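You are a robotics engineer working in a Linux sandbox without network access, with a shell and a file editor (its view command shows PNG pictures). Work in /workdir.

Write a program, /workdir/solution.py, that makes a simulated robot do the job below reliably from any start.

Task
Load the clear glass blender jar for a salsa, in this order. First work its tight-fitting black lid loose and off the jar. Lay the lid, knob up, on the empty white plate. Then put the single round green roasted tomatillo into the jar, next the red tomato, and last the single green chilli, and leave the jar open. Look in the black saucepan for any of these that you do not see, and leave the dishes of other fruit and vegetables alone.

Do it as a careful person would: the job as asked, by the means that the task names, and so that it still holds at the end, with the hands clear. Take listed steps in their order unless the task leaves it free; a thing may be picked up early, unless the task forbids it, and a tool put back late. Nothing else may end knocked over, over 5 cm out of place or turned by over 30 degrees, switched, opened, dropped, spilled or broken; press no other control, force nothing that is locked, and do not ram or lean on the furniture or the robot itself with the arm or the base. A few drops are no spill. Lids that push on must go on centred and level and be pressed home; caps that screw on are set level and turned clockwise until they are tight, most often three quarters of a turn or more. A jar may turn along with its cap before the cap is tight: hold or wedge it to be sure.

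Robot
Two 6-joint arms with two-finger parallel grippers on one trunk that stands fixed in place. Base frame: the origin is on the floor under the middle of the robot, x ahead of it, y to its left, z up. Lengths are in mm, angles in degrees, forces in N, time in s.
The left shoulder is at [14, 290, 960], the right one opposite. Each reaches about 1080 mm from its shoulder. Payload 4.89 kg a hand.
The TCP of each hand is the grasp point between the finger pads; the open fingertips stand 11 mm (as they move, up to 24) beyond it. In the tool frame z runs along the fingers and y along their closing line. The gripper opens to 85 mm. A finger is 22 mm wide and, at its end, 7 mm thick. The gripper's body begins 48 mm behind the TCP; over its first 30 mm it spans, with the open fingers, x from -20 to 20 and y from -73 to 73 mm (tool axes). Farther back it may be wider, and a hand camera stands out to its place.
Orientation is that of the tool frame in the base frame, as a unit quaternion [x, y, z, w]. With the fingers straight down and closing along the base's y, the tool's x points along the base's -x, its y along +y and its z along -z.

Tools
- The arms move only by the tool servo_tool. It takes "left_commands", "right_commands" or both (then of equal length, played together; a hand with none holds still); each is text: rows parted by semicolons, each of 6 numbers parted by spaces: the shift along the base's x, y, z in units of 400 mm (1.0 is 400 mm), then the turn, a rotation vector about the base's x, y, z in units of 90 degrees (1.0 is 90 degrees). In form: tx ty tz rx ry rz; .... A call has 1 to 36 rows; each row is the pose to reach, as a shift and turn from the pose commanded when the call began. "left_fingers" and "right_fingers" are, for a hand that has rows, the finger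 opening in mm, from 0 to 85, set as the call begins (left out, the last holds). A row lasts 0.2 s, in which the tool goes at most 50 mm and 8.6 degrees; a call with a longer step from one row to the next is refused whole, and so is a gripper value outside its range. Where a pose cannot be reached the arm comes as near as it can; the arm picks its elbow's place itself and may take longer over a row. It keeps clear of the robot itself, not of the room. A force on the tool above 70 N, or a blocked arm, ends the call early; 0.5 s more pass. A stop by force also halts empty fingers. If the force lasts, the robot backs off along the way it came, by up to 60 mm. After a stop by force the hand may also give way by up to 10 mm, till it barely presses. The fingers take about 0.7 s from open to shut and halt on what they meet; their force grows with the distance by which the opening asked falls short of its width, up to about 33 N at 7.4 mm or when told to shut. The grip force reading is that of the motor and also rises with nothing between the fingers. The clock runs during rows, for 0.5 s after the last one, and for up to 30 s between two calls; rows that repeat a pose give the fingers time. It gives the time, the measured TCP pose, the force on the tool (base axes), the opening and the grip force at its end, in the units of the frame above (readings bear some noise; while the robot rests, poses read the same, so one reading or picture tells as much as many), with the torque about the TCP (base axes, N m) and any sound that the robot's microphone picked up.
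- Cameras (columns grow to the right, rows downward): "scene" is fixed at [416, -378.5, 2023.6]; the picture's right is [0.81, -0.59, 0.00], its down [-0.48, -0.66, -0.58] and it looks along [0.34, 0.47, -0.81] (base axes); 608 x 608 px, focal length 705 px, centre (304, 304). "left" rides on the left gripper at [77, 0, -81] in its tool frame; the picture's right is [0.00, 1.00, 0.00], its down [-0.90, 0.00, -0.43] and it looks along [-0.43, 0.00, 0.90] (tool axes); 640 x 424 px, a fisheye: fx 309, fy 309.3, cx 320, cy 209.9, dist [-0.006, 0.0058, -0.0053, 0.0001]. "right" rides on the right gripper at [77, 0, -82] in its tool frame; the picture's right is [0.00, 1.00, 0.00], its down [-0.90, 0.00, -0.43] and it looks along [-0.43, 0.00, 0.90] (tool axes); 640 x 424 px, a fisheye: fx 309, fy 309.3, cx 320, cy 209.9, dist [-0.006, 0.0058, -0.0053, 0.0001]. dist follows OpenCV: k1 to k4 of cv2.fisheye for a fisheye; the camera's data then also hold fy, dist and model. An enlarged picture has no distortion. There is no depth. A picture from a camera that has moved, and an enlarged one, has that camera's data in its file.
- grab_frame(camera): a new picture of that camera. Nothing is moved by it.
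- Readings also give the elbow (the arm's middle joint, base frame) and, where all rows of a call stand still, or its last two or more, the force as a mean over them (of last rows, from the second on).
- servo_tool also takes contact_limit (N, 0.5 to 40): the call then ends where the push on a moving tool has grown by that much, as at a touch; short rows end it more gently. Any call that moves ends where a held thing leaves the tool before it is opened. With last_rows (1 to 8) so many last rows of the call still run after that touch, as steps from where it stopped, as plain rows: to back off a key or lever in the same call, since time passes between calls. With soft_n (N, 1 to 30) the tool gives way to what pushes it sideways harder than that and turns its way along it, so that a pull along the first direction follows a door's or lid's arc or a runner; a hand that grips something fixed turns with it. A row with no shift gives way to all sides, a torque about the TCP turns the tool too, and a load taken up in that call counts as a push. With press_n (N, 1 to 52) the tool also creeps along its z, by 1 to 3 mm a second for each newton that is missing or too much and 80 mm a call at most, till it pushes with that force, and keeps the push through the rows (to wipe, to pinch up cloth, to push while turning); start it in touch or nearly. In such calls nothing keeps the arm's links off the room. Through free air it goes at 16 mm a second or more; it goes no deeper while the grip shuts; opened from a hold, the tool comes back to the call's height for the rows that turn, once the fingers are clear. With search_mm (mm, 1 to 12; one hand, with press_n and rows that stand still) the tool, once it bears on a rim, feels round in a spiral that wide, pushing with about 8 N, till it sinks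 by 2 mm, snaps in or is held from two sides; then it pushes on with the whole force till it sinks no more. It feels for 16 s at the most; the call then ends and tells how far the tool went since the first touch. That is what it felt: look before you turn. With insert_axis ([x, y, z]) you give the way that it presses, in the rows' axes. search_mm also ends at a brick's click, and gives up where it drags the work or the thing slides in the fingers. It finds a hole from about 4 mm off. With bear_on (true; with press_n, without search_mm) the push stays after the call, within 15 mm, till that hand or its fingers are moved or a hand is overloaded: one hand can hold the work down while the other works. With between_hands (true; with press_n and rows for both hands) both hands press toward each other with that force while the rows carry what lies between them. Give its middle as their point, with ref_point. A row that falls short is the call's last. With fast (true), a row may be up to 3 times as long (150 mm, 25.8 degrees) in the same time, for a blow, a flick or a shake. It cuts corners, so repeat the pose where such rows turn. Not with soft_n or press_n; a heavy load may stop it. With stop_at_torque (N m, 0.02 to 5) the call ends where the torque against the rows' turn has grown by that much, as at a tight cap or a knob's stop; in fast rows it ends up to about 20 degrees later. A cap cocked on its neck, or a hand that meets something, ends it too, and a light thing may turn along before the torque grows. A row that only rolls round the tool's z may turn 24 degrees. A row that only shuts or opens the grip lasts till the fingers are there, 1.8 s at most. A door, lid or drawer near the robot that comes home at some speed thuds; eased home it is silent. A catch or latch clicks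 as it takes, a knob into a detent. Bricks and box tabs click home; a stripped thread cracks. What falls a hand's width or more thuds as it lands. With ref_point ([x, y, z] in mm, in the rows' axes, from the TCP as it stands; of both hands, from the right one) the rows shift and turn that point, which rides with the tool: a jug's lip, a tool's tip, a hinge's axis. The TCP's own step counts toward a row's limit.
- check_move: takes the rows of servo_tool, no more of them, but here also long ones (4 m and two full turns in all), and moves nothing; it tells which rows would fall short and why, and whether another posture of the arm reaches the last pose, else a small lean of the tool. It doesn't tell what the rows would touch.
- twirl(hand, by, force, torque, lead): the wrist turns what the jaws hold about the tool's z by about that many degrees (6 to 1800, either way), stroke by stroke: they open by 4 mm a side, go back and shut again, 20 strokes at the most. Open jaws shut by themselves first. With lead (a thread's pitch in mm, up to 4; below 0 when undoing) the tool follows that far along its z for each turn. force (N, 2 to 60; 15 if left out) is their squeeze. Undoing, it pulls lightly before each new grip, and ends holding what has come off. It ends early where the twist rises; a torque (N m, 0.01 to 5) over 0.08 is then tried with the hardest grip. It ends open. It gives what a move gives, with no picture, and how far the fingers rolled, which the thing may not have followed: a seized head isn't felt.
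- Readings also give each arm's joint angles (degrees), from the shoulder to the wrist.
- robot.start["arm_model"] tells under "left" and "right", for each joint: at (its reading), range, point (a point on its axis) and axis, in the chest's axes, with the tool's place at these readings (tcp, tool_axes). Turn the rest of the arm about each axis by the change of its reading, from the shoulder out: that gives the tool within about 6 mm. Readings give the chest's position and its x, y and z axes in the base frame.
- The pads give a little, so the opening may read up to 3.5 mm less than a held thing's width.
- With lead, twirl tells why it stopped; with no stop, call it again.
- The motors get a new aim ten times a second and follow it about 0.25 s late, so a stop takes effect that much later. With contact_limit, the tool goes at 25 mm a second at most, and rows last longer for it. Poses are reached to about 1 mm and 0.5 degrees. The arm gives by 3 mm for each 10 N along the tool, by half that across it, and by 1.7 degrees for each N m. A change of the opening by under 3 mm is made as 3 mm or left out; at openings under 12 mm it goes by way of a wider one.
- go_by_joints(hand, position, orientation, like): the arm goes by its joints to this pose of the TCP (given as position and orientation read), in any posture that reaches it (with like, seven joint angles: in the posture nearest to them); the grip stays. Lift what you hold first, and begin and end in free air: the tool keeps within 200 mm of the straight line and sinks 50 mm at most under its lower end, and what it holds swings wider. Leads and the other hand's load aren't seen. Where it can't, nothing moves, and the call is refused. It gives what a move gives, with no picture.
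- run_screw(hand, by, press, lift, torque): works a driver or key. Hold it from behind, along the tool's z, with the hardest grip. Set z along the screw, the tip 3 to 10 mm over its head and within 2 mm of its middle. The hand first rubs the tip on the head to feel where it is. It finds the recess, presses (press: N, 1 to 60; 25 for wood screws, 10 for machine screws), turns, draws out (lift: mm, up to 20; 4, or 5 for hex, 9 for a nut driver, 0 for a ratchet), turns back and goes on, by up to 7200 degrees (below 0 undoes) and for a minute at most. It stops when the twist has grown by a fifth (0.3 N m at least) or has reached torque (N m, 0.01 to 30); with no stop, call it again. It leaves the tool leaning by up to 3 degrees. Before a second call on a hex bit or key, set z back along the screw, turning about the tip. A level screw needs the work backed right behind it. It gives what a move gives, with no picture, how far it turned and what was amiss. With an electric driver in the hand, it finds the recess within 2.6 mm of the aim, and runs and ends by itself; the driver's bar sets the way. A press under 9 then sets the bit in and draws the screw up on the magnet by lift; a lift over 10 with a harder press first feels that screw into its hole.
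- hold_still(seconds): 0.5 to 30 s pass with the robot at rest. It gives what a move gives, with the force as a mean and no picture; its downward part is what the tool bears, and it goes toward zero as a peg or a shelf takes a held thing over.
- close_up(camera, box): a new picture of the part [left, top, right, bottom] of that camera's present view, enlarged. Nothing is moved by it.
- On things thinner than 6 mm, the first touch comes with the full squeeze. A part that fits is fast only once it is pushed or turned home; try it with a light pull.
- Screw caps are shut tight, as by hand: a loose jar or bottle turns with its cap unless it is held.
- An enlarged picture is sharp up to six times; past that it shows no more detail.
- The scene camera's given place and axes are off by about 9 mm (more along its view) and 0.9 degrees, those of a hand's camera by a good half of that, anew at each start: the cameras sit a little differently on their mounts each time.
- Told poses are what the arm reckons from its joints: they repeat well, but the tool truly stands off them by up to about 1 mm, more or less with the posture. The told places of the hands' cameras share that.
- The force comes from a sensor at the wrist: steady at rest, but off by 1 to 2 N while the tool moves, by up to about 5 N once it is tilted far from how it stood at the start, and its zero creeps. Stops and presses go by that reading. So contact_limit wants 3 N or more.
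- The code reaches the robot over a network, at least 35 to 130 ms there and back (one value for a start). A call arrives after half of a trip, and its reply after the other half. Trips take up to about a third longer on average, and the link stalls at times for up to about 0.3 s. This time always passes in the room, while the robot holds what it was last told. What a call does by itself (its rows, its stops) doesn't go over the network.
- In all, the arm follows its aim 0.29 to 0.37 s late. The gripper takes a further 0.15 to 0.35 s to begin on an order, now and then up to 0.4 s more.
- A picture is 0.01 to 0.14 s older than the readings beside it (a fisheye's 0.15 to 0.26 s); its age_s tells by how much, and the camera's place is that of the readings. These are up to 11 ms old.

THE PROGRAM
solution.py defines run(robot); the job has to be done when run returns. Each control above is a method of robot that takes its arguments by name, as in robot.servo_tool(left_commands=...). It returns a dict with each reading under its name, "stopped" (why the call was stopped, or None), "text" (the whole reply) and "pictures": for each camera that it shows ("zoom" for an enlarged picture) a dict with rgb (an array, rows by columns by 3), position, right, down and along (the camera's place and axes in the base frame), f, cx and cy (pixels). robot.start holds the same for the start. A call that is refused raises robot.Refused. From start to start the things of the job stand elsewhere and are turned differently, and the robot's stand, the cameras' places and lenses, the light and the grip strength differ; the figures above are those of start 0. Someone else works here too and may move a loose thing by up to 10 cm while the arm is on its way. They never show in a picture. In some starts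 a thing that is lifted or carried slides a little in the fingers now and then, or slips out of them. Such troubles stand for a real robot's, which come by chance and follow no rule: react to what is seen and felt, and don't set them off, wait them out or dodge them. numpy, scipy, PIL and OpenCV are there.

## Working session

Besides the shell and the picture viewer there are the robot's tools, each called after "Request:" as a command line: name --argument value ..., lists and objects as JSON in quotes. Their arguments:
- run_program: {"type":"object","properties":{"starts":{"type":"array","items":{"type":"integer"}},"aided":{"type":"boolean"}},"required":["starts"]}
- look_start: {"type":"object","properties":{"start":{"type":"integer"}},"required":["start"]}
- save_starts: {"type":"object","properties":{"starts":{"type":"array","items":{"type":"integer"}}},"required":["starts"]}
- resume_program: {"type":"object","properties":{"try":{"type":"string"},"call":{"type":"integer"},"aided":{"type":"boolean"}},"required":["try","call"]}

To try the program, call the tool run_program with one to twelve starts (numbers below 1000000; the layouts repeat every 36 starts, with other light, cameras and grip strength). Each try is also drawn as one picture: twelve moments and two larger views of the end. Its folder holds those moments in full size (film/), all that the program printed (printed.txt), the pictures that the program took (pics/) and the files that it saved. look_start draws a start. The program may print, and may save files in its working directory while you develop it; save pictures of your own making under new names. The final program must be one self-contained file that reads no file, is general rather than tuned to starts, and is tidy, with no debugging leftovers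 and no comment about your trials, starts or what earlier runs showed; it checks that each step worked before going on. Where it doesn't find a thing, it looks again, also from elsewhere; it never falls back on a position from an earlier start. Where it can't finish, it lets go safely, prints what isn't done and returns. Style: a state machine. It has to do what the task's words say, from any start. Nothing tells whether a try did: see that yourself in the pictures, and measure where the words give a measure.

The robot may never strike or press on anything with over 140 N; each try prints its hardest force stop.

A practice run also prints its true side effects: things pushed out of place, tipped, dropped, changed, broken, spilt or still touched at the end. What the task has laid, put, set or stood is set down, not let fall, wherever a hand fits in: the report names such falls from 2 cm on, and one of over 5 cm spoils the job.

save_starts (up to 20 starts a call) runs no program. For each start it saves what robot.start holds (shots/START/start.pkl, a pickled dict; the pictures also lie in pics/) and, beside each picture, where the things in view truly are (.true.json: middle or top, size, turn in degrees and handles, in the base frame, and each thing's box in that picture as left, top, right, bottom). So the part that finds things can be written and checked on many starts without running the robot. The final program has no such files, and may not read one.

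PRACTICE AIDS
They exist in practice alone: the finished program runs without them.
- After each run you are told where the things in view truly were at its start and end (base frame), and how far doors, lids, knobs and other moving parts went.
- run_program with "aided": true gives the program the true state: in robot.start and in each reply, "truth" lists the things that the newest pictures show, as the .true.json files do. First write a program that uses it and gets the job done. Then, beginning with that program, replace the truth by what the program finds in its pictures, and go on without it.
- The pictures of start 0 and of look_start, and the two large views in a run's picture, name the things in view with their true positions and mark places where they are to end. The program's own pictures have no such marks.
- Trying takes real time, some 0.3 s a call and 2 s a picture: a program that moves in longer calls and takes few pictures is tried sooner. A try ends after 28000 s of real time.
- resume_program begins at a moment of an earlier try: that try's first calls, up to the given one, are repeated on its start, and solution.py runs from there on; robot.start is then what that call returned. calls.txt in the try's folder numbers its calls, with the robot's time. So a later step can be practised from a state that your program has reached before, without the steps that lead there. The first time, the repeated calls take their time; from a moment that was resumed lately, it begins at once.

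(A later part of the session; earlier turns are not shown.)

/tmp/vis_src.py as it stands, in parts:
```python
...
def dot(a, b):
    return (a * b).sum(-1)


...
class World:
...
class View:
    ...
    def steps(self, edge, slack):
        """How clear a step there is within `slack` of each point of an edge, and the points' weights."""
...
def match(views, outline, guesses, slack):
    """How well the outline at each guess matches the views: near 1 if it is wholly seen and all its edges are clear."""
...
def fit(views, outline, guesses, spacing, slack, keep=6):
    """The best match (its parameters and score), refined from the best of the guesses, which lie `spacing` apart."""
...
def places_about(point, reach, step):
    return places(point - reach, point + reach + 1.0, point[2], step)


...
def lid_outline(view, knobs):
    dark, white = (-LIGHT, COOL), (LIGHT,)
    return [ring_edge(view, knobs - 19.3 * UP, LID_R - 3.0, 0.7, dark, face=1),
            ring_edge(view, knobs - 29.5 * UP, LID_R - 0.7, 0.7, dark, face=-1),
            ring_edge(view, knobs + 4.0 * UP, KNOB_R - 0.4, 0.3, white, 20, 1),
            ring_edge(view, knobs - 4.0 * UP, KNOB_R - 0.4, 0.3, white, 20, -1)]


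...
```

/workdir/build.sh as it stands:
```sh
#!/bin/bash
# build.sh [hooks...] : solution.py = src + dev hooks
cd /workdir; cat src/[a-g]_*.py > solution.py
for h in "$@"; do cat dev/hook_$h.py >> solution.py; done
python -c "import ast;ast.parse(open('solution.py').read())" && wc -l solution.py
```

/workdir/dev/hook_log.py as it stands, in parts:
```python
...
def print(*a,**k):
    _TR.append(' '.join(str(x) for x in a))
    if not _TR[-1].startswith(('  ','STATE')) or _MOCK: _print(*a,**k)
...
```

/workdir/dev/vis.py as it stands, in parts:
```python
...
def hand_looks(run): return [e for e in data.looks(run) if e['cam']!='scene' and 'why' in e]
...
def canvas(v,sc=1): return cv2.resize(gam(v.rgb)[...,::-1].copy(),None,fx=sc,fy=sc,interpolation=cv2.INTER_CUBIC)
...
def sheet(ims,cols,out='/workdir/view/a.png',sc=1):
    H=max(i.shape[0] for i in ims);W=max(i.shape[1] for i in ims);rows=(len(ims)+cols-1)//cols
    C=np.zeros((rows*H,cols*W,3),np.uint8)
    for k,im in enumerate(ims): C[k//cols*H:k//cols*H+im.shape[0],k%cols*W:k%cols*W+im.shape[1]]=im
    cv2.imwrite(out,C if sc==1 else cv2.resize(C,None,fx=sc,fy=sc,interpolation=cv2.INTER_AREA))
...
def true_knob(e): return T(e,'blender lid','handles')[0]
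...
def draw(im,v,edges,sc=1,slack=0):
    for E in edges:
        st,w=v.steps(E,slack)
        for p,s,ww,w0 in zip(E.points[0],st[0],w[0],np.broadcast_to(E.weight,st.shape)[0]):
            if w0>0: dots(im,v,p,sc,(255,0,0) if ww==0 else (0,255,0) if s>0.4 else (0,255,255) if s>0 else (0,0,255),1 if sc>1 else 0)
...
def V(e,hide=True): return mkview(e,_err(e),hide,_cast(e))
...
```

```bash
cd /workdir && grep -n -B12 -A14 "#61 " runs/029_start79/trace.txt | cut -c1-200; grep -n -B6 -A6 "#64 " runs/018_start40/trace.txt | cut -c1-200
```

```text
82-  #54 109.5 r rows4 {'contact_limit': 6.0} [837.7, -332.8, 975.4] F [0.4, -0.1, 1.1] op 59.2 0.1  
83-  #55 110.9 r rows1 {'right_fingers': 39.0} [837.8, -332.9, 975.5] F [0.3, -0.1, 1.1] op 39.2 0.0  
84-  #56 112.2 r rows1 {'right_fingers': 30.3} [837.8, -332.8, 975.7] F [0.4, -0.1, 1.1] op 35.9 11.3  
85-  #57 113.8 r rows5  [821.1, -316.4, 1062.3] F [0.7, -0.4, 0.1] op 35.9 11.4   | tomatillo [822, -318, 1050] y-93 t28
86-STATE deliver t=114
87-  #58 118.5 r rows10  [759.3, -38.9, 1195.4] F [0.1, -0.3, 0.4] op 35.9 11.4   | tomatillo [760, -40, 1183] y-66 t34
88-DROP at [ 759.  -39. 1195.]
89-  #59 119.9 r rows1 {'right_fingers': 47.9} [759.4, -39.0, 1195.4] F [0.3, -0.3, 0.9] op 47.7 0.0  thud | tomatillo [630, -58, 915] y-165 t146
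90-  #60 121.2 r rows1 {'right_fingers': 30.3} [759.4, -39.0, 1195.4] F [0.4, -0.2, 0.5] op 30.7 0.1   | tomatillo [637, -63, 913] y-170 t164
91-Could not put it into the jar: the load has left the fingers.
92-STATE recover t=121
93-STATE peek t=121
94:  #61 124.6 r rows12 {'right_fingers': 85.0} [711.4, -8.5, 1177.7] F [-0.5, 0.0, -0.3] op 85.1 0.0   | jar [727, 61, 1017] y-137 t0
95-  #62 grab_frame right
96-  SEE find_jar  [744.7  76.6 900. ]  0.6 err 1
97-  #63 127.0 r rows6 {'right_fingers': 85.0} [721.9, 26.6, 1177.4] F [-0.9, -0.1, 0.2] op 85.1 0.1  
98-  #64 grab_frame right
99-  SEE find_jar  [744.6  76.5 900. ]  0.61 err 1
100-  SEE is_in_jar tomatillo False  
101-STATE survey t=127
102-  #65 129.7 l rows9 {'left_fingers': 85.0} [760.1, 520.1, 1329.8] F [0.7, -0.2, -0.3] op 85.1 0.0  
103-  #66 135.2 r rows24 {'right_fingers': 85.0} [699.9, -330.2, 1330.3] F [-0.8, 1.2, 0.9] op 85.1 0.1  
104-  #67 grab_frame left
105-  #68 grab_frame right
106-  #69 137.6 l rows8 {'left_fingers': 85.0} [604.3, 330.7, 1370.3] F [1.7, 0.4, -0.4] op 85.1 0.0  
107-  #70 139.7 r rows7 {'right_fingers': 85.0} [670.2, -190.0, 1370.1] F [0.1, 0.3, 1.4] op 85.1 0.1  
108-  #71 grab_frame left
86-  #60 115.8 l rows20  [795.0, 258.0, 1133.1] F [-0.8, 0.1, 0.1] op 3.8 25.9   | jar [870, 301, 1017] y-8 t0
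87-  #61 117.3 l rows1 {'left_fingers': 36.0} [795.0, 258.0, 1133.1] F [0.3, -0.1, -0.2] op 35.8 0.0  
88-  #62 118.8 l rows4  [792.8, 255.6, 1188.8] F [0.0, 0.0, -0.2] op 35.8 0.0  
89-  #63 grab_frame left | jar [874, 298, 1017] y-8 t0
90-  SEE find_jar  [845.6 302.1 900. ]  0.51 err 4
91-STATE pick t=119
92:  #64 125.3 l rows20 {'left_fingers': 85.0} [500.6, 470.2, 1340.6] F [1.0, -0.1, 0.2] op 85.1 0.1   | jar [922, 262, 1017] y-7 t0
93-  #65 130.2 r rows15 {'right_fingers': 59.0} [874.2, -262.9, 1062.3] F [1.2, 0.4, -0.1] op 59.2 0.1  
94-  #66 grab_frame right
95-  SEE find_pan  [ 848.8 -238.9  947. ]  0.68 err 3
96-  SEE find_item tomatillo [ 890.  -284.9  964. ] yaw 0 0.61 err 1
97-  #67 131.4 r rows2  [876.0, -268.1, 1050.1] F [1.4, 0.2, -0.3] op 59.2 0.1  
98-  #68 135.4 r rows4 {'contact_limit': 6.0} [888.3, -282.7, 975.2] F [1.2, 0.5, -0.3] op 59.2 0.0  
```

```bash
cd /workdir && ./build.sh log
```

```text
2041 solution.py
```

Request:
run_program --starts '[200,201,202,203,204,205,206,207,208,209,210,211]' --aided true

```text
start 200: the program ran to its end; ended at 274 s after 193 calls; force stops 0; side effects: none; picture: runs/035_start200/film.png
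truly, at the start (base frame, mm): blender jar middle [849.0, 50.0, 1017.0], turned -30.0 degrees; blender lid middle [828.0, 62.0, 1150.0], turned -30.0 degrees; enamel plate middle [784.0, 423.0, 911.0], turned 146.0 degrees; roasted tomatillo middle [889.0, -335.0, 964.0], turned -93.0 degrees; plum tomato middle [851.0, -255.0, 972.0], turned -95.0 degrees; jalapeno chilli middle [1013.0, 236.0, 911.0], turned -44.0 degrees
truly, at the end (base frame, mm): blender jar middle [847.0, 50.0, 1017.0], turned -30.0 degrees; blender lid middle [787.0, 420.0, 927.0], turned -95.0 degrees; enamel plate middle [784.0, 423.0, 911.0], turned 146.0 degrees; roasted tomatillo middle [824.0, 35.0, 936.0], turned -59.0 degrees; plum tomato middle [822.0, 83.0, 950.0], turned -157.0 degrees; jalapeno chilli middle [815.0, 40.0, 963.0], turned -26.0 degrees
truly, parts that move: blender rotor turns from 0 (shut) to 360 (open) degrees: -0 at the start, -0 to 2 on the way, 2 at the end; pot drawer slides from 0 (shut) to 350 (open) mm: 0 at the start, 0 to 0 on the way, 0 at the end; oven knob turns from 0 (shut) to 240 (open) degrees: 0 at the start, 0 to 0 on the way, 0 at the end; oven light button slides from 0 (shut) to 4 (open) mm: -0 at the start, -0 to -0 on the way, -0 at the end; front left burner knob turns from 0 (shut) to 160 (open) degrees: 0 at the start, 0 to 0 on the way, 0 at the end; pan drawer slides from 0 (shut) to 350 (open) mm: 0 at the start, 0 to 0 on the way, 0 at the end; back left burner knob turns from 0 (shut) to 160 (open) degrees: 0 at the start, 0 to 0 on the way, 0 at the end; centre burner knob turns from 0 (shut) to 160 (open) degrees: 0 at the start, 0 to 0 on the way, 0 at the end
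The jar is loaded and open.
END clock 274 calls 193 cpu 37 troubles 0

start 201: the program ran to its end; ended at 261 s after 189 calls; force stops 0; side effects: none; picture: runs/035_start201/film.png
truly, at the start (base frame, mm): blender jar middle [797.0, 115.0, 1017.0], turned -20.0 degrees; blender lid middle [774.0, 124.0, 1150.0], turned -20.0 degrees; enamel plate middle [823.0, 396.0, 911.0], turned 7.0 degrees; roasted tomatillo middle [939.0, -285.0, 964.0], turned -93.0 degrees; plum tomato middle [901.0, -205.0, 972.0], turned -95.0 degrees; jalapeno chilli middle [1036.0, 528.0, 911.0], turned -93.0 degrees
truly, at the end (base frame, mm): blender jar middle [796.0, 122.0, 1017.0], turned -15.0 degrees; blender lid middle [823.0, 395.0, 927.0], turned -89.0 degrees; enamel plate middle [823.0, 396.0, 911.0], turned 7.0 degrees; roasted tomatillo middle [767.0, 152.0, 935.0], turned -2.0 degrees; plum tomato middle [793.0, 120.0, 949.0], turned -123.0 degrees; jalapeno chilli middle [754.0, 152.0, 963.0], turned -152.0 degrees
truly, parts that move: blender rotor turns from 0 (shut) to 360 (open) degrees: -0 at the start, -6.6 to 0.3 on the way, -6.6 at the end; oven knob turns from 0 (shut) to 240 (open) degrees: 0 at the start, 0 to 0 on the way, 0 at the end; oven light button slides from 0 (shut) to 4 (open) mm: -0 at the start, -0 to -0 on the way, -0 at the end; front left burner knob turns from 0 (shut) to 160 (open) degrees: 0 at the start, 0 to 0 on the way, 0 at the end; pot drawer slides from 0 (shut) to 350 (open) mm: 0 at the start, 0 to 0 on the way, 0 at the end; pan drawer slides from 0 (shut) to 350 (open) mm: 0 at the start, 0 to 0 on the way, 0 at the end; back left burner knob turns from 0 (shut) to 160 (open) degrees: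 0 at the start, 0 to 0 on the way, 0 at the end; centre burner knob turns from 0 (shut) to 160 (open) degrees: 0 at the start, 0 to 0 on the way, 0 at the end
The jar is loaded and open.
END clock 261 calls 189 cpu 36 troubles 0

start 202: the program ran to its end; ended at 313 s after 217 calls; force stops 0; side effects: none; picture: runs/035_start202/film.png
truly, at the start (base frame, mm): blender jar middle [735.0, 208.0, 1017.0], turned -172.0 degrees; blender lid middle [759.0, 211.0, 1150.0], turned -172.0 degrees; enamel plate middle [769.0, 502.0, 911.0], turned -175.0 degrees; roasted tomatillo middle [889.0, -284.0, 964.0], turned -93.0 degrees; plum tomato middle [851.0, -205.0, 972.0], turned -95.0 degrees; jalapeno chilli middle [1002.0, 164.0, 911.0], turned 173.0 degrees
truly, at the end (base frame, mm): blender jar middle [737.0, 209.0, 1017.0], turned -172.0 degrees; blender lid middle [770.0, 503.0, 927.0], turned -110.0 degrees; enamel plate middle [769.0, 502.0, 911.0], turned -175.0 degrees; roasted tomatillo middle [736.0, 205.0, 938.0], turned -96.0 degrees; plum tomato middle [784.0, 207.0, 954.0], turned -134.0 degrees; jalapeno chilli middle [741.0, 197.0, 962.0], turned 125.0 degrees; saucepan middle [903.0, -308.0, 1005.0], turned -52.0 degrees
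truly, parts that move: hood fan switch slides from 0 (shut) to 35 (open) mm: 0 at the start, 0 to 0 on the way, 0 at the end; blender rotor turns from 0 (shut) to 360 (open) degrees: -0 at the start, -0 to 0.4 on the way, -0 at the end; pot drawer slides from 0 (shut) to 350 (open) mm: 0 at the start, 0 to 0 on the way, 0 at the end; pan drawer slides from 0 (shut) to 350 (open) mm: 0 at the start, 0 to 0 on the way, 0 at the end; oven knob turns from 0 (shut) to 240 (open) degrees: 0 at the start, 0 to 0 on the way, 0 at the end; oven light button slides from 0 (shut) to 4 (open) mm: -0 at the start, -0 to -0 on the way, -0 at the end; front left burner knob turns from 0 (shut) to 160 (open) degrees: 0 at the start, 0 to 0 on the way, 0 at the end
The jar is loaded and open.
END clock 313 calls 217 cpu 48 troubles 0

start 203: the program ran to its end; ended at 267 s after 193 calls; force stops 0; side effects: none; picture: runs/035_start203/film.png
truly, at the start (base frame, mm): blender jar middle [850.0, 35.0, 1017.0], turned -10.0 degrees; blender lid middle [826.0, 39.0, 1150.0], turned -10.0 degrees; enamel plate middle [797.0, 486.0, 911.0], turned 38.0 degrees; roasted tomatillo middle [889.0, -335.0, 964.0], turned -93.0 degrees; plum tomato middle [851.0, -255.0, 972.0], turned -95.0 degrees; jalapeno chilli middle [770.0, 268.0, 911.0], turned -85.0 degrees
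truly, at the end (base frame, mm): blender jar middle [851.0, 32.0, 1017.0], turned -13.0 degrees; blender lid middle [797.0, 485.0, 927.0], turned -84.0 degrees; enamel plate middle [797.0, 486.0, 911.0], turned 38.0 degrees; roasted tomatillo middle [826.0, 11.0, 937.0], turned -38.0 degrees; plum tomato middle [820.0, 56.0, 950.0], turned -164.0 degrees; jalapeno chilli middle [851.0, 14.0, 950.0], turned -104.0 degrees
truly, parts that move: blender rotor turns from 0 (shut) to 360 (open) degrees: -0 at the start, -8 to 0.2 on the way, -8 at the end; pot drawer slides from 0 (shut) to 350 (open) mm: 0 at the start, 0 to 0 on the way, 0 at the end; oven knob turns from 0 (shut) to 240 (open) degrees: 0 at the start, 0 to 0 on the way, 0 at the end; oven light button slides from 0 (shut) to 4 (open) mm: -0 at the start, -0 to -0 on the way, -0 at the end; pan drawer slides from 0 (shut) to 350 (open) mm: 0 at the start, 0 to 0 on the way, 0 at the end; front left burner knob turns from 0 (shut) to 160 (open) degrees: 0 at the start, 0 to 0 on the way, 0 at the end; back left burner knob turns from 0 (shut) to 160 (open) degrees: 0 at the start, 0 to 0 on the way, 0 at the end; centre burner knob turns from 0 (shut) to 160 (open) degrees: 0 at the start, 0 to 0 on the way, 0 at the end
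The jar is loaded and open.
END clock 266 calls 193 cpu 41 troubles 0

start 204: the program ran to its end; ended at 262 s after 189 calls; force stops 0; side effects: none; picture: runs/035_start204/film.png
truly, at the start (base frame, mm): blender jar middle [896.0, 54.0, 1017.0], turned 47.0 degrees; blender lid middle [880.0, 37.0, 1150.0], turned 47.0 degrees; enamel plate middle [782.0, 593.0, 911.0], turned -9.0 degrees; roasted tomatillo middle [889.0, -285.0, 964.0], turned -93.0 degrees; plum tomato middle [851.0, -205.0, 972.0], turned -95.0 degrees; jalapeno chilli middle [740.0, 261.0, 911.0], turned -163.0 degrees
truly, at the end (base frame, mm): blender jar middle [892.0, 56.0, 1017.0], turned 48.0 degrees; blender lid middle [781.0, 594.0, 927.0], turned 155.0 degrees; enamel plate middle [782.0, 593.0, 911.0], turned -10.0 degrees; roasted tomatillo middle [852.0, 39.0, 940.0], turned -33.0 degrees; plum tomato middle [879.0, 62.0, 953.0], turned 152.0 degrees; jalapeno chilli middle [890.0, 19.0, 940.0], turned -144.0 degrees; saucepan middle [903.0, -308.0, 1005.0], turned -52.0 degrees
truly, parts that move: blender rotor turns from 0 (shut) to 360 (open) degrees: -0 at the start, -0.2 to 0.5 on the way, 0.5 at the end; pot drawer slides from 0 (shut) to 350 (open) mm: 0 at the start, 0 to 0 on the way, 0 at the end; oven knob turns from 0 (shut) to 240 (open) degrees: 0 at the start, 0 to 0 on the way, 0 at the end; oven light button slides from 0 (shut) to 4 (open) mm: -0 at the start, -0 to -0 on the way, -0 at the end; pan drawer slides from 0 (shut) to 350 (open) mm: 0 at the start, 0 to 0 on the way, 0 at the end; front left burner knob turns from 0 (shut) to 160 (open) degrees: 0 at the start, 0 to 0 on the way, 0 at the end; back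 left burner knob turns from 0 (shut) to 160 (open) degrees: 0 at the start, 0 to 0 on the way, 0 at the end; centre burner knob turns from 0 (shut) to 160 (open) degrees: 0 at the start, 0 to 0 on the way, 0 at the end
The jar is loaded and open.
END clock 261 calls 189 cpu 38 troubles 0

start 205: the program ran to its end; ended at 229 s after 161 calls; force stops 0; side effects: none; picture: runs/035_start205/film.png
truly, at the start (base frame, mm): blender jar middle [721.0, 9.0, 1017.0], turned -70.0 degrees; blender lid middle [713.0, 32.0, 1150.0], turned -70.0 degrees; enamel plate middle [718.0, 511.0, 911.0], turned -179.0 degrees; roasted tomatillo middle [839.0, -335.0, 964.0], turned -93.0 degrees; plum tomato middle [801.0, -255.0, 972.0], turned -95.0 degrees; jalapeno chilli middle [880.0, 286.0, 911.0], turned 120.0 degrees
truly, at the end (base frame, mm): blender jar middle [720.0, 9.0, 1017.0], turned -70.0 degrees; blender lid middle [719.0, 510.0, 927.0], turned -68.0 degrees; enamel plate middle [718.0, 511.0, 911.0], turned -179.0 degrees; roasted tomatillo middle [705.0, 56.0, 935.0], turned 15.0 degrees; plum tomato middle [726.0, 16.0, 949.0], turned -145.0 degrees; jalapeno chilli middle [686.0, 42.0, 948.0], turned 86.0 degrees; saucepan middle [853.0, -358.0, 1005.0], turned -52.0 degrees
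truly, parts that move: blender rotor turns from 0 (shut) to 360 (open) degrees: -0 at the start, -6.5 to -0 on the way, -6.4 at the end; oven knob turns from 0 (shut) to 240 (open) degrees: 0 at the start, 0 to 0 on the way, 0 at the end; oven light button slides from 0 (shut) to 4 (open) mm: -0 at the start, -0 to -0 on the way, -0 at the end; front left burner knob turns from 0 (shut) to 160 (open) degrees: 0 at the start, 0 to 0 on the way, 0 at the end; pot drawer slides from 0 (shut) to 350 (open) mm: 0 at the start, 0 to 0 on the way, 0 at the end; pan drawer slides from 0 (shut) to 350 (open) mm: 0 at the start, 0 to 0 on the way, 0 at the end; back left burner knob turns from 0 (shut) to 160 (open) degrees: 0 at the start, 0 to 0 on the way, 0 at the end; centre burner knob turns from 0 (shut) to 160 (open) degrees: 0 at the start, 0 to 0 on the way, 0 at the end
The jar is loaded and open.
END clock 229 calls 161 cpu 44 troubles 0

start 206: the program ran to its end; ended at 295 s after 197 calls; force stops 0; side effects: none; picture: runs/035_start206/film.png
truly, at the start (base frame, mm): blender jar middle [961.0, 144.0, 1017.0], turned 55.0 degrees; blender lid middle [947.0, 125.0, 1150.0], turned 55.0 degrees; enamel plate middle [865.0, 643.0, 911.0], turned 0.0 degrees; roasted tomatillo middle [939.0, -285.0, 964.0], turned -93.0 degrees; plum tomato middle [901.0, -205.0, 972.0], turned -95.0 degrees; jalapeno chilli middle [1034.0, 487.0, 911.0], turned -83.0 degrees
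truly, at the end (base frame, mm): blender jar middle [898.0, 64.0, 1017.0], turned 58.0 degrees; blender lid middle [864.0, 643.0, 927.0], turned 165.0 degrees; enamel plate middle [865.0, 643.0, 911.0], turned 0.0 degrees; roasted tomatillo middle [859.0, 39.0, 935.0], turned -3.0 degrees; plum tomato middle [904.0, 54.0, 949.0], turned -61.0 degrees; jalapeno chilli middle [861.0, 61.0, 965.0], turned -127.0 degrees
truly, parts that move: blender rotor turns from 0 (shut) to 360 (open) degrees: -0 at the start, -3.6 to -0 on the way, -3 at the end; pot drawer slides from 0 (shut) to 350 (open) mm: 0 at the start, 0 to 0 on the way, 0 at the end; oven knob turns from 0 (shut) to 240 (open) degrees: 0 at the start, 0 to 0 on the way, 0 at the end; pan drawer slides from 0 (shut) to 350 (open) mm: 0 at the start, 0 to 0 on the way, 0 at the end; oven light button slides from 0 (shut) to 4 (open) mm: -0 at the start, -0 to -0 on the way, -0 at the end; front left burner knob turns from 0 (shut) to 160 (open) degrees: 0 at the start, 0 to 0 on the way, 0 at the end; back left burner knob turns from 0 (shut) to 160 (open) degrees: 0 at the start, 0 to 0 on the way, 0 at the end; centre burner knob turns from 0 (shut) to 160 (open) degrees: 0 at the start, 0 to 0 on the way, 0 at the end
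The jar is loaded and open.
END clock 295 calls 197 cpu 33 troubles 0

start 207: the program ran to its end; ended at 344 s after 256 calls; force stops 0; side effects: none; picture: runs/035_start207/film.png
truly, at the start (base frame, mm): blender jar middle [792.0, 121.0, 1017.0], turned 103.0 degrees; blender lid middle [797.0, 98.0, 1150.0], turned 103.0 degrees; enamel plate middle [768.0, 465.0, 911.0], turned 164.0 degrees; roasted tomatillo middle [889.0, -485.0, 964.0], turned -93.0 degrees; plum tomato middle [850.0, -405.0, 972.0], turned -95.0 degrees; jalapeno chilli middle [964.0, 8.0, 911.0], turned 140.0 degrees
truly, at the end (base frame, mm): blender jar middle [796.0, 123.0, 1017.0], turned 107.0 degrees; blender lid middle [770.0, 465.0, 927.0], turned 149.0 degrees; enamel plate middle [768.0, 465.0, 911.0], turned 164.0 degrees; roasted tomatillo middle [785.0, 82.0, 936.0], turned -46.0 degrees; plum tomato middle [814.0, 115.0, 959.0], turned 102.0 degrees; jalapeno chilli middle [803.0, 64.0, 952.0], turned -148.0 degrees
truly, parts that move: blender rotor turns from 0 (shut) to 360 (open) degrees: -0 at the start, -8.3 to -0 on the way, -8.3 at the end; pot drawer slides from 0 (shut) to 350 (open) mm: 0 at the start, 0 to 0 on the way, 0 at the end; pan drawer slides from 0 (shut) to 350 (open) mm: 0 at the start, 0 to 0 on the way, 0 at the end; oven light button slides from 0 (shut) to 4 (open) mm: -0 at the start, -0 to -0 on the way, -0 at the end; oven knob turns from 0 (shut) to 240 (open) degrees: 0 at the start, 0 to 0 on the way, 0 at the end; front left burner knob turns from 0 (shut) to 160 (open) degrees: 0 at the start, 0 to 0 on the way, 0 at the end; back left burner knob turns from 0 (shut) to 160 (open) degrees: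 0 at the start, 0 to 0 on the way, 0 at the end; centre burner knob turns from 0 (shut) to 160 (open) degrees: 0 at the start, 0 to 0 on the way, 0 at the end
The jar is loaded and open.
END clock 344 calls 256 cpu 52 troubles 0

start 208: the program ran to its end; ended at 269 s after 191 calls; force stops 0; side effects: none; picture: runs/035_start208/film.png
truly, at the start (base frame, mm): blender jar middle [881.0, -34.0, 1017.0], turned 54.0 degrees; blender lid middle [867.0, -53.0, 1150.0], turned 54.0 degrees; enamel plate middle [697.0, 401.0, 911.0], turned -166.0 degrees; roasted tomatillo middle [839.0, -435.0, 964.0], turned -93.0 degrees; plum tomato middle [800.0, -355.0, 972.0], turned -95.0 degrees; jalapeno chilli middle [961.0, 202.0, 911.0], turned 141.0 degrees
truly, at the end (base frame, mm): blender jar middle [884.0, -46.0, 1017.0], turned 50.0 degrees; blender lid middle [699.0, 402.0, 927.0], turned 134.0 degrees; enamel plate middle [697.0, 401.0, 911.0], turned -166.0 degrees; roasted tomatillo middle [841.0, -63.0, 938.0], turned -127.0 degrees; plum tomato middle [891.0, -69.0, 953.0], turned -110.0 degrees; jalapeno chilli middle [851.0, -37.0, 946.0], turned 24.0 degrees
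truly, parts that move: blender rotor turns from 0 (shut) to 360 (open) degrees: -0 at the start, -22.4 to 0.8 on the way, -22.4 at the end; pot drawer slides from 0 (shut) to 350 (open) mm: 0 at the start, 0 to 0 on the way, 0 at the end; oven knob turns from 0 (shut) to 240 (open) degrees: 0 at the start, 0 to 0 on the way, 0 at the end; pan drawer slides from 0 (shut) to 350 (open) mm: 0 at the start, 0 to 0 on the way, 0 at the end; front left burner knob turns from 0 (shut) to 160 (open) degrees: 0 at the start, 0 to 0 on the way, 0 at the end; back left burner knob turns from 0 (shut) to 160 (open) degrees: 0 at the start, 0 to 0 on the way, 0 at the end; centre burner knob turns from 0 (shut) to 160 (open) degrees: 0 at the start, 0 to 0 on the way, 0 at the end
The jar is loaded and open.
END clock 269 calls 191 cpu 37 troubles 0

start 209: the program ran to its end; ended at 556 s after 375 calls; force stops 0; side effects: none; picture: runs/035_start209/film.png
truly, at the start (base frame, mm): blender jar middle [780.0, -39.0, 1017.0], turned 133.0 degrees; blender lid middle [797.0, -56.0, 1150.0], turned 133.0 degrees; enamel plate middle [802.0, 386.0, 911.0], turned 56.0 degrees; roasted tomatillo middle [889.0, -385.0, 964.0], turned -93.0 degrees; plum tomato middle [851.0, -305.0, 972.0], turned -95.0 degrees; jalapeno chilli middle [995.0, -4.0, 911.0], turned 138.0 degrees
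truly, at the end (base frame, mm): blender jar middle [781.0, -36.0, 1017.0], turned 131.0 degrees; blender lid middle [796.0, -54.0, 1150.0], turned 131.0 degrees; enamel plate middle [802.0, 386.0, 911.0], turned 56.0 degrees; roasted tomatillo middle [889.0, -385.0, 964.0], turned -93.0 degrees; plum tomato middle [851.0, -305.0, 972.0], turned -95.0 degrees; jalapeno chilli middle [995.0, -4.0, 911.0], turned 138.0 degrees
truly, parts that move: blender rotor turns from 0 (shut) to 360 (open) degrees: -0 at the start, -0 to -0 on the way, -0 at the end; pot drawer slides from 0 (shut) to 350 (open) mm: 0 at the start, 0 to 0 on the way, 0 at the end; oven knob turns from 0 (shut) to 240 (open) degrees: 0 at the start, 0 to 0 on the way, 0 at the end; oven light button slides from 0 (shut) to 4 (open) mm: -0 at the start, -0 to -0 on the way, -0 at the end
Could not pull the lid off: the left hand cannot reach it.
Could not pull the lid off: the left hand cannot reach it.
Could not pull the lid off: the left hand cannot reach it.
Could not pull the lid off: the left hand cannot reach it.
Could not pull the lid off: the left hand cannot reach it.
Could not pull the lid off: the left hand cannot reach it.
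Could not pull the lid off: the left hand cannot reach it.
Could not pull the lid off: the left hand cannot reach it.
Could not pull the lid off: the left hand cannot reach it.
Could not pull the lid off: the left hand cannot reach it.
Could not pull the lid off: the left hand cannot reach it.
Could not pull the lid off: the left hand cannot reach it.
Could not pull the lid off: the left hand cannot reach it.
Not done: the lid is not on the plate; the tomatillo is not in the jar; the tomato is not in the jar; the chilli is not in the jar.
END clock 556 calls 375 cpu 85 troubles 13

start 210: the program ran to its end; ended at 250 s after 188 calls; force stops 0; side effects: none; picture: runs/035_start210/film.png
truly, at the start (base frame, mm): blender jar middle [804.0, 106.0, 1017.0], turned -28.0 degrees; blender lid middle [783.0, 118.0, 1150.0], turned -28.0 degrees; enamel plate middle [884.0, 362.0, 911.0], turned -161.0 degrees; roasted tomatillo middle [939.0, -285.0, 964.0], turned -93.0 degrees; plum tomato middle [901.0, -205.0, 972.0], turned -95.0 degrees; jalapeno chilli middle [980.0, 79.0, 911.0], turned -101.0 degrees
truly, at the end (base frame, mm): blender jar middle [805.0, 104.0, 1017.0], turned -29.0 degrees; blender lid middle [883.0, 362.0, 927.0], turned -79.0 degrees; enamel plate middle [884.0, 362.0, 911.0], turned -161.0 degrees; roasted tomatillo middle [767.0, 97.0, 939.0], turned -12.0 degrees; plum tomato middle [798.0, 135.0, 957.0], turned 12.0 degrees; jalapeno chilli middle [752.0, 135.0, 959.0], turned 129.0 degrees
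truly, parts that move: blender rotor turns from 0 (shut) to 360 (open) degrees: -0 at the start, -6.1 to -0 on the way, -6.1 at the end; pot drawer slides from 0 (shut) to 350 (open) mm: 0 at the start, 0 to 0 on the way, 0 at the end; oven knob turns from 0 (shut) to 240 (open) degrees: 0 at the start, 0 to 0 on the way, 0 at the end; oven light button slides from 0 (shut) to 4 (open) mm: -0 at the start, -0 to -0 on the way, -0 at the end; front left burner knob turns from 0 (shut) to 160 (open) degrees: 0 at the start, 0 to 0 on the way, 0 at the end; pan drawer slides from 0 (shut) to 350 (open) mm: 0 at the start, 0 to 0 on the way, 0 at the end; back left burner knob turns from 0 (shut) to 160 (open) degrees: 0 at the start, 0 to 0 on the way, 0 at the end; centre burner knob turns from 0 (shut) to 160 (open) degrees: 0 at the start, 0 to 0 on the way, 0 at the end
The jar is loaded and open.
END clock 249 calls 188 cpu 35 troubles 0

start 211: the program ran to its end; ended at 221 s after 165 calls; force stops 0; side effects: none; picture: runs/035_start211/film.png
truly, at the start (base frame, mm): blender jar middle [883.0, 79.0, 1017.0], turned 161.0 degrees; blender lid middle [906.0, 72.0, 1150.0], turned 161.0 degrees; enamel plate middle [819.0, 494.0, 911.0], turned -74.0 degrees; roasted tomatillo middle [889.0, -285.0, 964.0], turned -93.0 degrees; plum tomato middle [851.0, -205.0, 972.0], turned -95.0 degrees; jalapeno chilli middle [913.0, 260.0, 911.0], turned 26.0 degrees
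truly, at the end (base frame, mm): blender jar middle [884.0, 79.0, 1017.0], turned 161.0 degrees; blender lid middle [820.0, 492.0, 927.0], turned 151.0 degrees; enamel plate middle [819.0, 494.0, 911.0], turned -74.0 degrees; roasted tomatillo middle [897.0, 94.0, 935.0], turned -39.0 degrees; plum tomato middle [915.0, 51.0, 952.0], turned -146.0 degrees; jalapeno chilli middle [889.0, 74.0, 955.0], turned 33.0 degrees; saucepan middle [903.0, -308.0, 1005.0], turned -52.0 degrees
truly, parts that move: blender rotor turns from 0 (shut) to 360 (open) degrees: -0 at the start, -8.2 to -0 on the way, -7.8 at the end; pot drawer slides from 0 (shut) to 350 (open) mm: 0 at the start, 0 to 0 on the way, 0 at the end; oven knob turns from 0 (shut) to 240 (open) degrees: 0 at the start, 0 to 0 on the way, 0 at the end; oven light button slides from 0 (shut) to 4 (open) mm: -0 at the start, -0 to -0 on the way, -0 at the end; pan drawer slides from 0 (shut) to 350 (open) mm: 0 at the start, 0 to 0 on the way, 0 at the end; front left burner knob turns from 0 (shut) to 160 (open) degrees: 0 at the start, 0 to 0 on the way, 0 at the end
The jar is loaded and open.
END clock 221 calls 165 cpu 34 troubles 0
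```

```bash
cd /workdir && ls runs/035_start209; sed -n 20,75p runs/035_start209/trace.txt | cut -c1-170; cat dev/data.py | head -60; cat dev/vis.py | head -40
```

```text
calls.txt
film
film.png
log.pkl
pics
printed.txt
solution.py
trace.txt
  #20 grab_frame right
  SEE find_aim_error  [-0.5  1. ]  0.92 
  SEE find_mount_error  [-1.8 -2.7 -2. ]  0.76 
  SEE find_corner  [ 644.3 -135.4  900. ]  0.57 
STATE survey t=23
  #22 29.3 l rows15 {'left_fingers': 85.0} [760.1, 520.0, 1329.7] F [0.6, 0.0, -0.9] op 85.2 0.1  
  #24 33.2 r rows15 {'right_fingers': 85.0} [700.2, -329.3, 1329.9] F [0.3, -0.2, 1.4] op 85.2 0.0  
  #25 grab_frame left
  #26 grab_frame right
  #28 36.0 l rows8 {'left_fingers': 85.0} [604.9, 329.8, 1370.6] F [0.5, 0.0, -0.9] op 85.2 0.1  
  #30 38.2 r rows7 {'right_fingers': 85.0} [670.9, -189.5, 1370.5] F [0.1, 0.4, 0.2] op 85.2 0.1  
  #31 grab_frame left
  #32 grab_frame right
  SEE find_pan  [ 849.9 -338.9  947. ]  0.69 err 2
  SEE find_plate  [803.1 389.6 900. ]  0.76 err 4
  SEE find_knob  [ 795.5  -55.6 1168. ]  0.6 err 2
  SEE find_handle  133.1  0.71 err 0
  SEE find_item chilli [1000.2   -7.3  912. ] yaw 140 0.62 err 6
  SEE find_item tomato [ 848.3 -304.8  972. ] yaw 90 0.58 err 3
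  SEE find_item tomatillo [ 888.3 -383.2  964. ] yaw 0 0.54 err 2
STATE pull_lid t=38
  #34 51.1 l rows9 {'left_fingers': 85.0} [500.4, 469.8, 1339.7] F [0.2, -0.9, -1.1] op 85.2 0.1  
  #36 54.9 r rows14 {'right_fingers': 55.0} [673.2, 73.9, 1115.4] F [0.3, 1.1, -0.1] op 55.2 0.0  
  #37 grab_frame left
  #38 grab_frame right
  SEE find_jar  [797.6 -57.5 900. ]  0.47 err 1
  SEE find_handle  132.8  0.64 err -0
  #40 60.1 r rows4 {'contact_limit': 6.0} [720.1, 25.4, 1054.3] F [0.1, 1.3, 0.0] op 55.2 0.1  
  #41 62.1 r rows1 {'right_fingers': 0.0} [719.9, 25.5, 1054.3] F [0.1, 1.3, 0.4] op 15.9 30.3  
  #43 66.4 l rows16 {'left_fingers': 85.0} [802.5, 25.4, 1217.6] F [1.4, 0.7, 0.3] op 85.2 0.0  
  #44 grab_frame left
  SEE find_knob  [ 709.6  -33.4 1168. ]  0.46 err 90 BIG
Could not pull the lid off: the left hand cannot reach it.
STATE recover t=66
  #45 68.9 r rows1 {'right_fingers': 40.9} [719.9, 25.5, 1054.3] F [0.3, 1.2, -0.2] op 41.1 0.1  
  #47 70.7 r rows5  [674.8, 75.3, 1115.4] F [0.0, 0.8, -0.5] op 41.7 0.1  
STATE survey t=71
  #49 74.4 l rows14 {'left_fingers': 85.0} [760.2, 520.4, 1330.5] F [0.9, -0.3, -1.0] op 85.2 0.1  
  #51 79.8 r rows22 {'right_fingers': 85.0} [700.2, -330.7, 1330.5] F [0.3, -0.1, 0.6] op 85.2 0.1  
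  #52 grab_frame left
  #53 grab_frame right
  #55 82.6 l rows8 {'left_fingers': 85.0} [604.8, 330.1, 1369.6] F [0.7, 0.2, -0.7] op 85.2 0.1  
  #57 84.8 r rows7 {'right_fingers': 85.0} [669.6, -189.5, 1370.1] F [0.3, -0.2, 0.2] op 85.2 0.0  
  #58 grab_frame left
  #59 grab_frame right
  SEE find_pan  [ 850.3 -339.7  947. ]  0.7 err 1
  SEE find_plate  [802.5 389.  900. ]  0.76 err 3
  SEE find_knob  [ 795.7  -55.4 1168. ]  0.61 err 1
  SEE find_handle  132.9  0.72 err -0
  SEE find_item chilli [1000.2   -7.9  912. ] yaw 138 0.6 err 7
  SEE find_item tomato [ 848.  -306.3  972. ] yaw 89 0.57 err 3
  SEE find_item tomatillo [ 889.3 -383.9  964. ] yaw 0 0.53 err 1
STATE pull_lid t=85
  #61 91.4 l rows9 {'left_fingers': 85.0} [500.2, 469.8, 1340.1] F [0.4, -0.3, -1.1] op 85.2 0.1  
  #63 95.2 r rows14 {'right_fingers': 55.0} [674.8, 74.9, 1114.9] F [0.2, 0.7, -0.5] op 55.2 0.0  
  #64 grab_frame left
"""dataset of looks from logged runs"""
import pickle,glob,json,cv2,numpy as np,os
def loadpic(f):
    p=json.load(open(f[:-4]+'.json'));p={k:(np.array(v) if isinstance(v,list) else v) for k,v in p.items()}
    p['rgb']=cv2.imread(f)[:,:,::-1].copy();return p
def looks(run):
    L=pickle.load(open(f'/workdir/runs/{run}/log.pkl','rb'))
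    F=sorted(f for f in glob.glob(f'/workdir/runs/{run}/pics/*.png') if not os.path.basename(f).startswith('000'))
    G=[e for e in L if e['name'] in('grab_frame','close_up')]
    assert len(F)==len(G),(run,len(F),len(G))
    for e,f in zip(G,F): e['file']=f; e['run']=run; e['cam']=e['kw']['camera']
    return G
def runs(pat): return sorted(os.path.basename(d) for p in pat.split(',') for d in glob.glob(f'/workdir/runs/{p}') if os.path.exists(d+'/log.pkl'))
import sys,glob,pickle; sys.path.insert(0,'/workdir/dev')
import data
exec(compile(''.join(open(f).read() for f in sorted(glob.glob('/workdir/src/[a-e]_*.py'))),'/tmp/vis_src.py','exec'))
open('/tmp/vis_src.py','w').write(''.join(open(f).read() for f in sorted(glob.glob('/workdir/src/[a-e]_*.py'))))
def pose_of(e):
    r=e['readings'];h=e['cam']
    return np.array(r[h+'_position'],float),Rotation.from_quat(r[h+'_orientation']).as_matrix(),r[h+'_opening']
def hand_looks(run): return [e for e in data.looks(run) if e['cam']!='scene' and 'why' in e]
def gam(im,g=0.55): return (255*(im/255.)**g).astype(np.uint8)
def canvas(v,sc=1): return cv2.resize(gam(v.rgb)[...,::-1].copy(),None,fx=sc,fy=sc,interpolation=cv2.INTER_CUBIC)
def dots(im,v,P,sc=1,col=(0,255,0),r=0):
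    for u in (v.project(np.asarray(P,float).reshape(-1,3))+0.5)*sc-0.5:
        if np.isfinite(u).all() and abs(u).max()<1e4: cv2.circle(im,(int(round(u[0])),int(round(u[1]))),r,col,-1)
def sheet(ims,cols,out='/workdir/view/a.png',sc=1):
    H=max(i.shape[0] for i in ims);W=max(i.shape[1] for i in ims);rows=(len(ims)+cols-1)//cols
    C=np.zeros((rows*H,cols*W,3),np.uint8)
    for k,im in enumerate(ims): C[k//cols*H:k//cols*H+im.shape[0],k%cols*W:k%cols*W+im.shape[1]]=im
    cv2.imwrite(out,C if sc==1 else cv2.resize(C,None,fx=sc,fy=sc,interpolation=cv2.INTER_AREA))
def label(im,t): cv2.putText(im,str(t),(4,14),0,0.45,(0,255,255),1); return im
def T(e,n,k='centre'):
    t=e['truth'].get(n); return None if t is None else np.array(t[k],float)
def true_knob(e): return T(e,'blender lid','handles')[0]
def true_jar(e):
    t=e['truth']['blender jar']; return at_height(np.array(t['handles'][0])-106.7*heading(t['yaw']),900.),t['yaw']
def bodies_of(e):
    r=e['readings']; return [body_spheres(h,np.array(r[h+'_joint angles'])[[0,1,3,4,5,6]],r[h+'_opening'],e['load'][h]) for h in HANDS]
def mkview(e,err=np.zeros(3),hide=True,cast=(0,0,0)):
    v=View(data.loadpic(e['file']),Camera(err,e.get('aims',{}).get(e['cam'],(0,0)),cast))
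    if hide:
        for m,r in bodies_of(e): v.hide(m,r+4)
    return v
def draw(im,v,edges,sc=1,slack=0):
    for E in edges:
        st,w=v.steps(E,slack)
        for p,s,ww,w0 in zip(E.points[0],st[0],w[0],np.broadcast_to(E.weight,st.shape)[0]):
            if w0>0: dots(im,v,p,sc,(255,0,0) if ww==0 else (0,255,0) if s>0.4 else (0,255,255) if s>0 else (0,0,255),1 if sc>1 else 0)
import os
_CAL=pickle.load(open('/tmp/cal.pkl','rb')) if os.path.exists('/tmp/cal.pkl') else {}
def cal(run,h):
    if (run,h) not in _CAL:
```

```bash
cd /workdir && sed -n 40,80p dev/vis.py; cat dev/replay.sh; cat dev/replay.py | head -70; grep "SEE find_knob" runs/035_start209/trace.txt | head -12
```

```text
    if (run,h) not in _CAL:
        vs=[View(data.loadpic(f'/workdir/runs/{run}/pics/000_{h}.png'),np.zeros(3))]+[mkview(e,hide=False) for e in hand_looks(run) if e['cam']==h][:1]
        _CAL[run,h]=find_mount_error(vs)[0]; pickle.dump(_CAL,open('/tmp/cal.pkl','wb'))
    return _CAL[run,h]
def _err(e): return e['errors'][e['cam']] if 'errors' in e else cal(e['run'],e['cam'])
_CA={}
def _cast(e):
    if 'casts' in e: return e['casts'][e['cam']]
    k=e['run'],e['cam']
    if k not in _CA: _CA[k]=find_cast([mkview(g,_err(g),False) for g in hand_looks(e['run'])[:4] if g['cam']==e['cam']],offs(e['run'])+[648,-35,900])
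    return _CA[k]
def V(e,hide=True): return mkview(e,_err(e),hide,_cast(e))
def offs(run): return np.round((np.array(pickle.load(open(f"/workdir/runs/{run}/log.pkl",'rb'))[0]['truth']['plum tomato']['centre'])-[851,-205,972])/50)*50
def ortho(v,x0,x1,y0,y1,z,sc,off=np.zeros(3),step=50):
    X,Y=np.meshgrid(np.arange(x1,x0,-1/sc),np.arange(y1,y0,-1/sc),indexing='ij')
    im=gam(v.sample(v.rgb,v.project(np.stack([X,Y,X*0+z],-1)+off)).clip(0,255))[...,::-1].copy()
    for x in range(x0,x1,step):
        r=min(int((x1-x)*sc),im.shape[0]-1); im[r,::4]=(0,255,255); cv2.putText(im,str(x),(1,r-2),0,0.35,(0,255,255))
    for y in range(y0,y1,step):
        c=min(int((y1-y)*sc),im.shape[1]-1); im[::4,c]=(0,255,255); cv2.putText(im,str(y),(c+1,10),0,0.35,(0,255,255))
    return im
_good=good; SC=[]
def good(found,least):
    SC.append(found[1]); return _good(found,least)
def err(a,b,n=2): return '   --    ' if a is None else ' '.join('%4.0f'%x for x in (a-b)[:n])
NAMES={TOMATILLO:'roasted tomatillo',TOMATO:'plum tomato',CHILLI:'jalapeno chilli'}
#!/bin/bash
cd /workdir; (python dev/replay.py "$1" 0 $2 & python dev/replay.py "$1" 1 $2; wait)
python - <<'P'
import pickle,numpy as np
R=sum((pickle.load(open(f'/tmp/replay{i}.pkl','rb')) for i in (0,1)),[])
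for k in sorted({r[:2] for r in R}):
    r=[x for x in R if x[:2]==k]; e,a,b=np.array([x[4:] for x in r]).T; i=np.argmin(a-b); j=np.argmax(e)
    print('%-9s %-16s n%3d err %.0f/%.0f/%.0f true %.2f/%.2f false %.2f/%.2f margin %.2f'%(*k,len(r),*np.percentile(e,[50,90,100]),a.min(),np.median(a),np.median(b),b.max(),(a-b).min()),r[i][2][:3]+'_'+r[i][2][9:],r[i][3][:5],'| worst',r[j][2][:3]+'_'+r[j][2][9:],r[j][3][:5])
P
"""replay.py pattern part names: vision on the logged pictures; prints err(true/false score)"""
exec(open('/workdir/dev/vis.py').read())
_fit=fit; AWAY=[None]
def fit(views, outline, guesses, spacing, slack, keep=6):
    if AWAY[0] is not None and len(guesses): guesses=guesses[norm((guesses[:,:3]-AWAY[0])[:,:2])>45]
    return _fit(views, outline, guesses, spacing, slack, keep)
want=sys.argv[3].split(','); OUT=[]
def both(name,why,e,f,truth):
    if name not in want: return
    AWAY[0]=None; x=f(); a=SC[-1]; AWAY[0]=truth; f(); b=SC[-1]; AWAY[0]=None
    x=x.middle if isinstance(x,Item) else x
    OUT.append((name,why,e['run'],os.path.basename(e['file']),999 if x is None else norm((x-truth)[:2]),a,b))
rng=np.random.default_rng(0)
for run in data.runs(sys.argv[1])[int(sys.argv[2])::2]:
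    G=hand_looks(run); o=offs(run); groups=[]
    for e in G:
        g=groups[-1] if groups else None
        if g and g[-1]['why']==e['why'] and (e['why']=='survey' and len(g)<4 or e['why'] in('measure_jar','measure_handle','measure') and e['cam']=='right' and e['n']==g[-1]['n']+1): g.append(e)
        else: groups.append([e])
    for g in groups:
        e=g[-1]; why=e['why'] if e['why']!='look_from' else e['state']+'1'; vs=[V(x) for x in g]; j,hy=true_jar(e)
        w=World(jar=j,handle=hy,knob=true_knob(e),corner=o+[648,-35,900],pan=o+[850.5,-241,947],plate=at_height(T(e,'enamel plate'),900),clutter=e['world']['clutter'])
        d=np.r_[rng.uniform(-60,60,2),0]; S=why=='survey'
        if S and not w.clutter: w.clutter=find_clutter(vs,w)
        if S: both('corner',why,e,lambda:find_corner([V(x,False) for x in g]),w.corner); both('pan',why,e,lambda:find_pan(vs,w),w.pan)
        if S or why=='measure': both('plate',why,e,lambda:find_plate(vs,w,None if S else w.plate+d),w.plate)
        if S and not e['held'] or why=='measure_knob': both('knob',why+str(int(w.lid_is_on)),e,lambda:find_knob(vs,w,None if S else w.knob+d),w.knob)
        if S and not w.lid_is_on or why in('measure_jar','measure_handle','peek1'): both('jar',why+str(len(vs)),e,lambda:find_jar(vs,w,j+d),j)
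        for k in RECIPE:
            c=T(e,NAMES[k]); inj=norm((c-j)[:2])<60 and c[2]<1000
            if why=='peek1' and 'in' in want and norm((vs[0].place-j)[:2])<80:
                spots = np.vstack([places_about(at_height(w.jar, z), 42.0, 4.0) for z in (COLLAR_Z + 20.0, CONTENTS_Z - 15.0)]); spots = spots[norm(spots[:, :2] - w.jar[:2]) < 42.0]
                s=colour_share(k,vs[0],spots).max(); OUT.append(('in',k.name+str(int(inj)),run,os.path.basename(e['file']),0,s,s))
            if inj or e['held'] and e['held'][1]==k.name: continue
            if S: both(k.name,why,e,lambda:find_item(k,vs,w),c)
            elif why=='measure_item' and k.name in e['items'] and min(e['items'],key=lambda n:norm(e['items'][n][0]-pose_of(e)[0]))==k.name: both(k.name,why,e,lambda:find_item(k,vs,w,c+d),c)
pickle.dump(OUT,open(f'/tmp/replay{sys.argv[2]}.pkl','wb'))
  SEE find_knob  [ 795.5  -55.6 1168. ]  0.6 err 2
  SEE find_knob  [ 709.6  -33.4 1168. ]  0.46 err 90 BIG
  SEE find_knob  [ 795.7  -55.4 1168. ]  0.61 err 1
  SEE find_knob  [ 708.1  -35.  1168. ]  0.45 err 91 BIG
  SEE find_knob  [ 795.5  -55.3 1168. ]  0.6 err 2
  SEE find_knob  [ 710.1  -32.6 1168. ]  0.44 err 90 BIG
  SEE find_knob  [ 795.7  -55.5 1168. ]  0.61 err 1
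  SEE find_knob  [ 709.4  -33.3 1168. ]  0.45 err 91 BIG
  SEE find_knob  [ 795.4  -55.7 1168. ]  0.61 err 2
  SEE find_knob  [ 709.   -33.6 1168. ]  0.47 err 91 BIG
  SEE find_knob  [ 795.5  -55.2 1168. ]  0.61 err 2
  SEE find_knob  [ 711.   -33.4 1168. ]  0.47 err 89 BIG
```

```bash
cd /workdir && cat > dev/k1.py <<'E'
exec(open('/workdir/dev/vis.py').read())
G=[e for e in hand_looks('035_start209') if e['why']=='measure_knob']
e=G[0]; v=V(e); ims=[]
for k in (true_knob(e),np.array([709.6,-33.4,1168.])):
    im=canvas(v); im[v.clear<0.5]=(im[v.clear<0.5]*0.6+np.array([60,0,60])).astype(np.uint8)
    draw(im,v,lid_outline(v,k[None]),1,1.75); ims.append(im)
    print(k,[round(float(match([v],lid_outline,k[None],s)[0]),2) for s in (7,3.5,1.75)],[(round(float(dot(*v.steps(E,1.75))[0]),2),round(float(v.steps(E,1.75)[1].sum()),2)) for E in lid_outline(v,k[None])])
w=World(corner=e['world']['corner'],pan=e['world']['pan'],plate=e['world']['plate'])
g=places_about(true_knob(e),10,5.); print(fit([v],lid_outline,g,(7,7,0),7))
sheet(ims,2)
E
python dev/k1.py
```

```text
[ 797.  -56. 1168.] [0.39, 0.42, 0.42] [(0.28, 0.44), (0.19, 0.26), (0.03, 0.17), (0.0, 0.14)]
[ 709.6  -33.4 1168. ] [0.55, 0.52, 0.46] [(0.26, 0.44), (0.06, 0.26), (0.12, 0.17), (0.11, 0.14)]
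(array([ 797.92,  -58.58, 1168.  ]), np.float64(0.4361265529413582))
```

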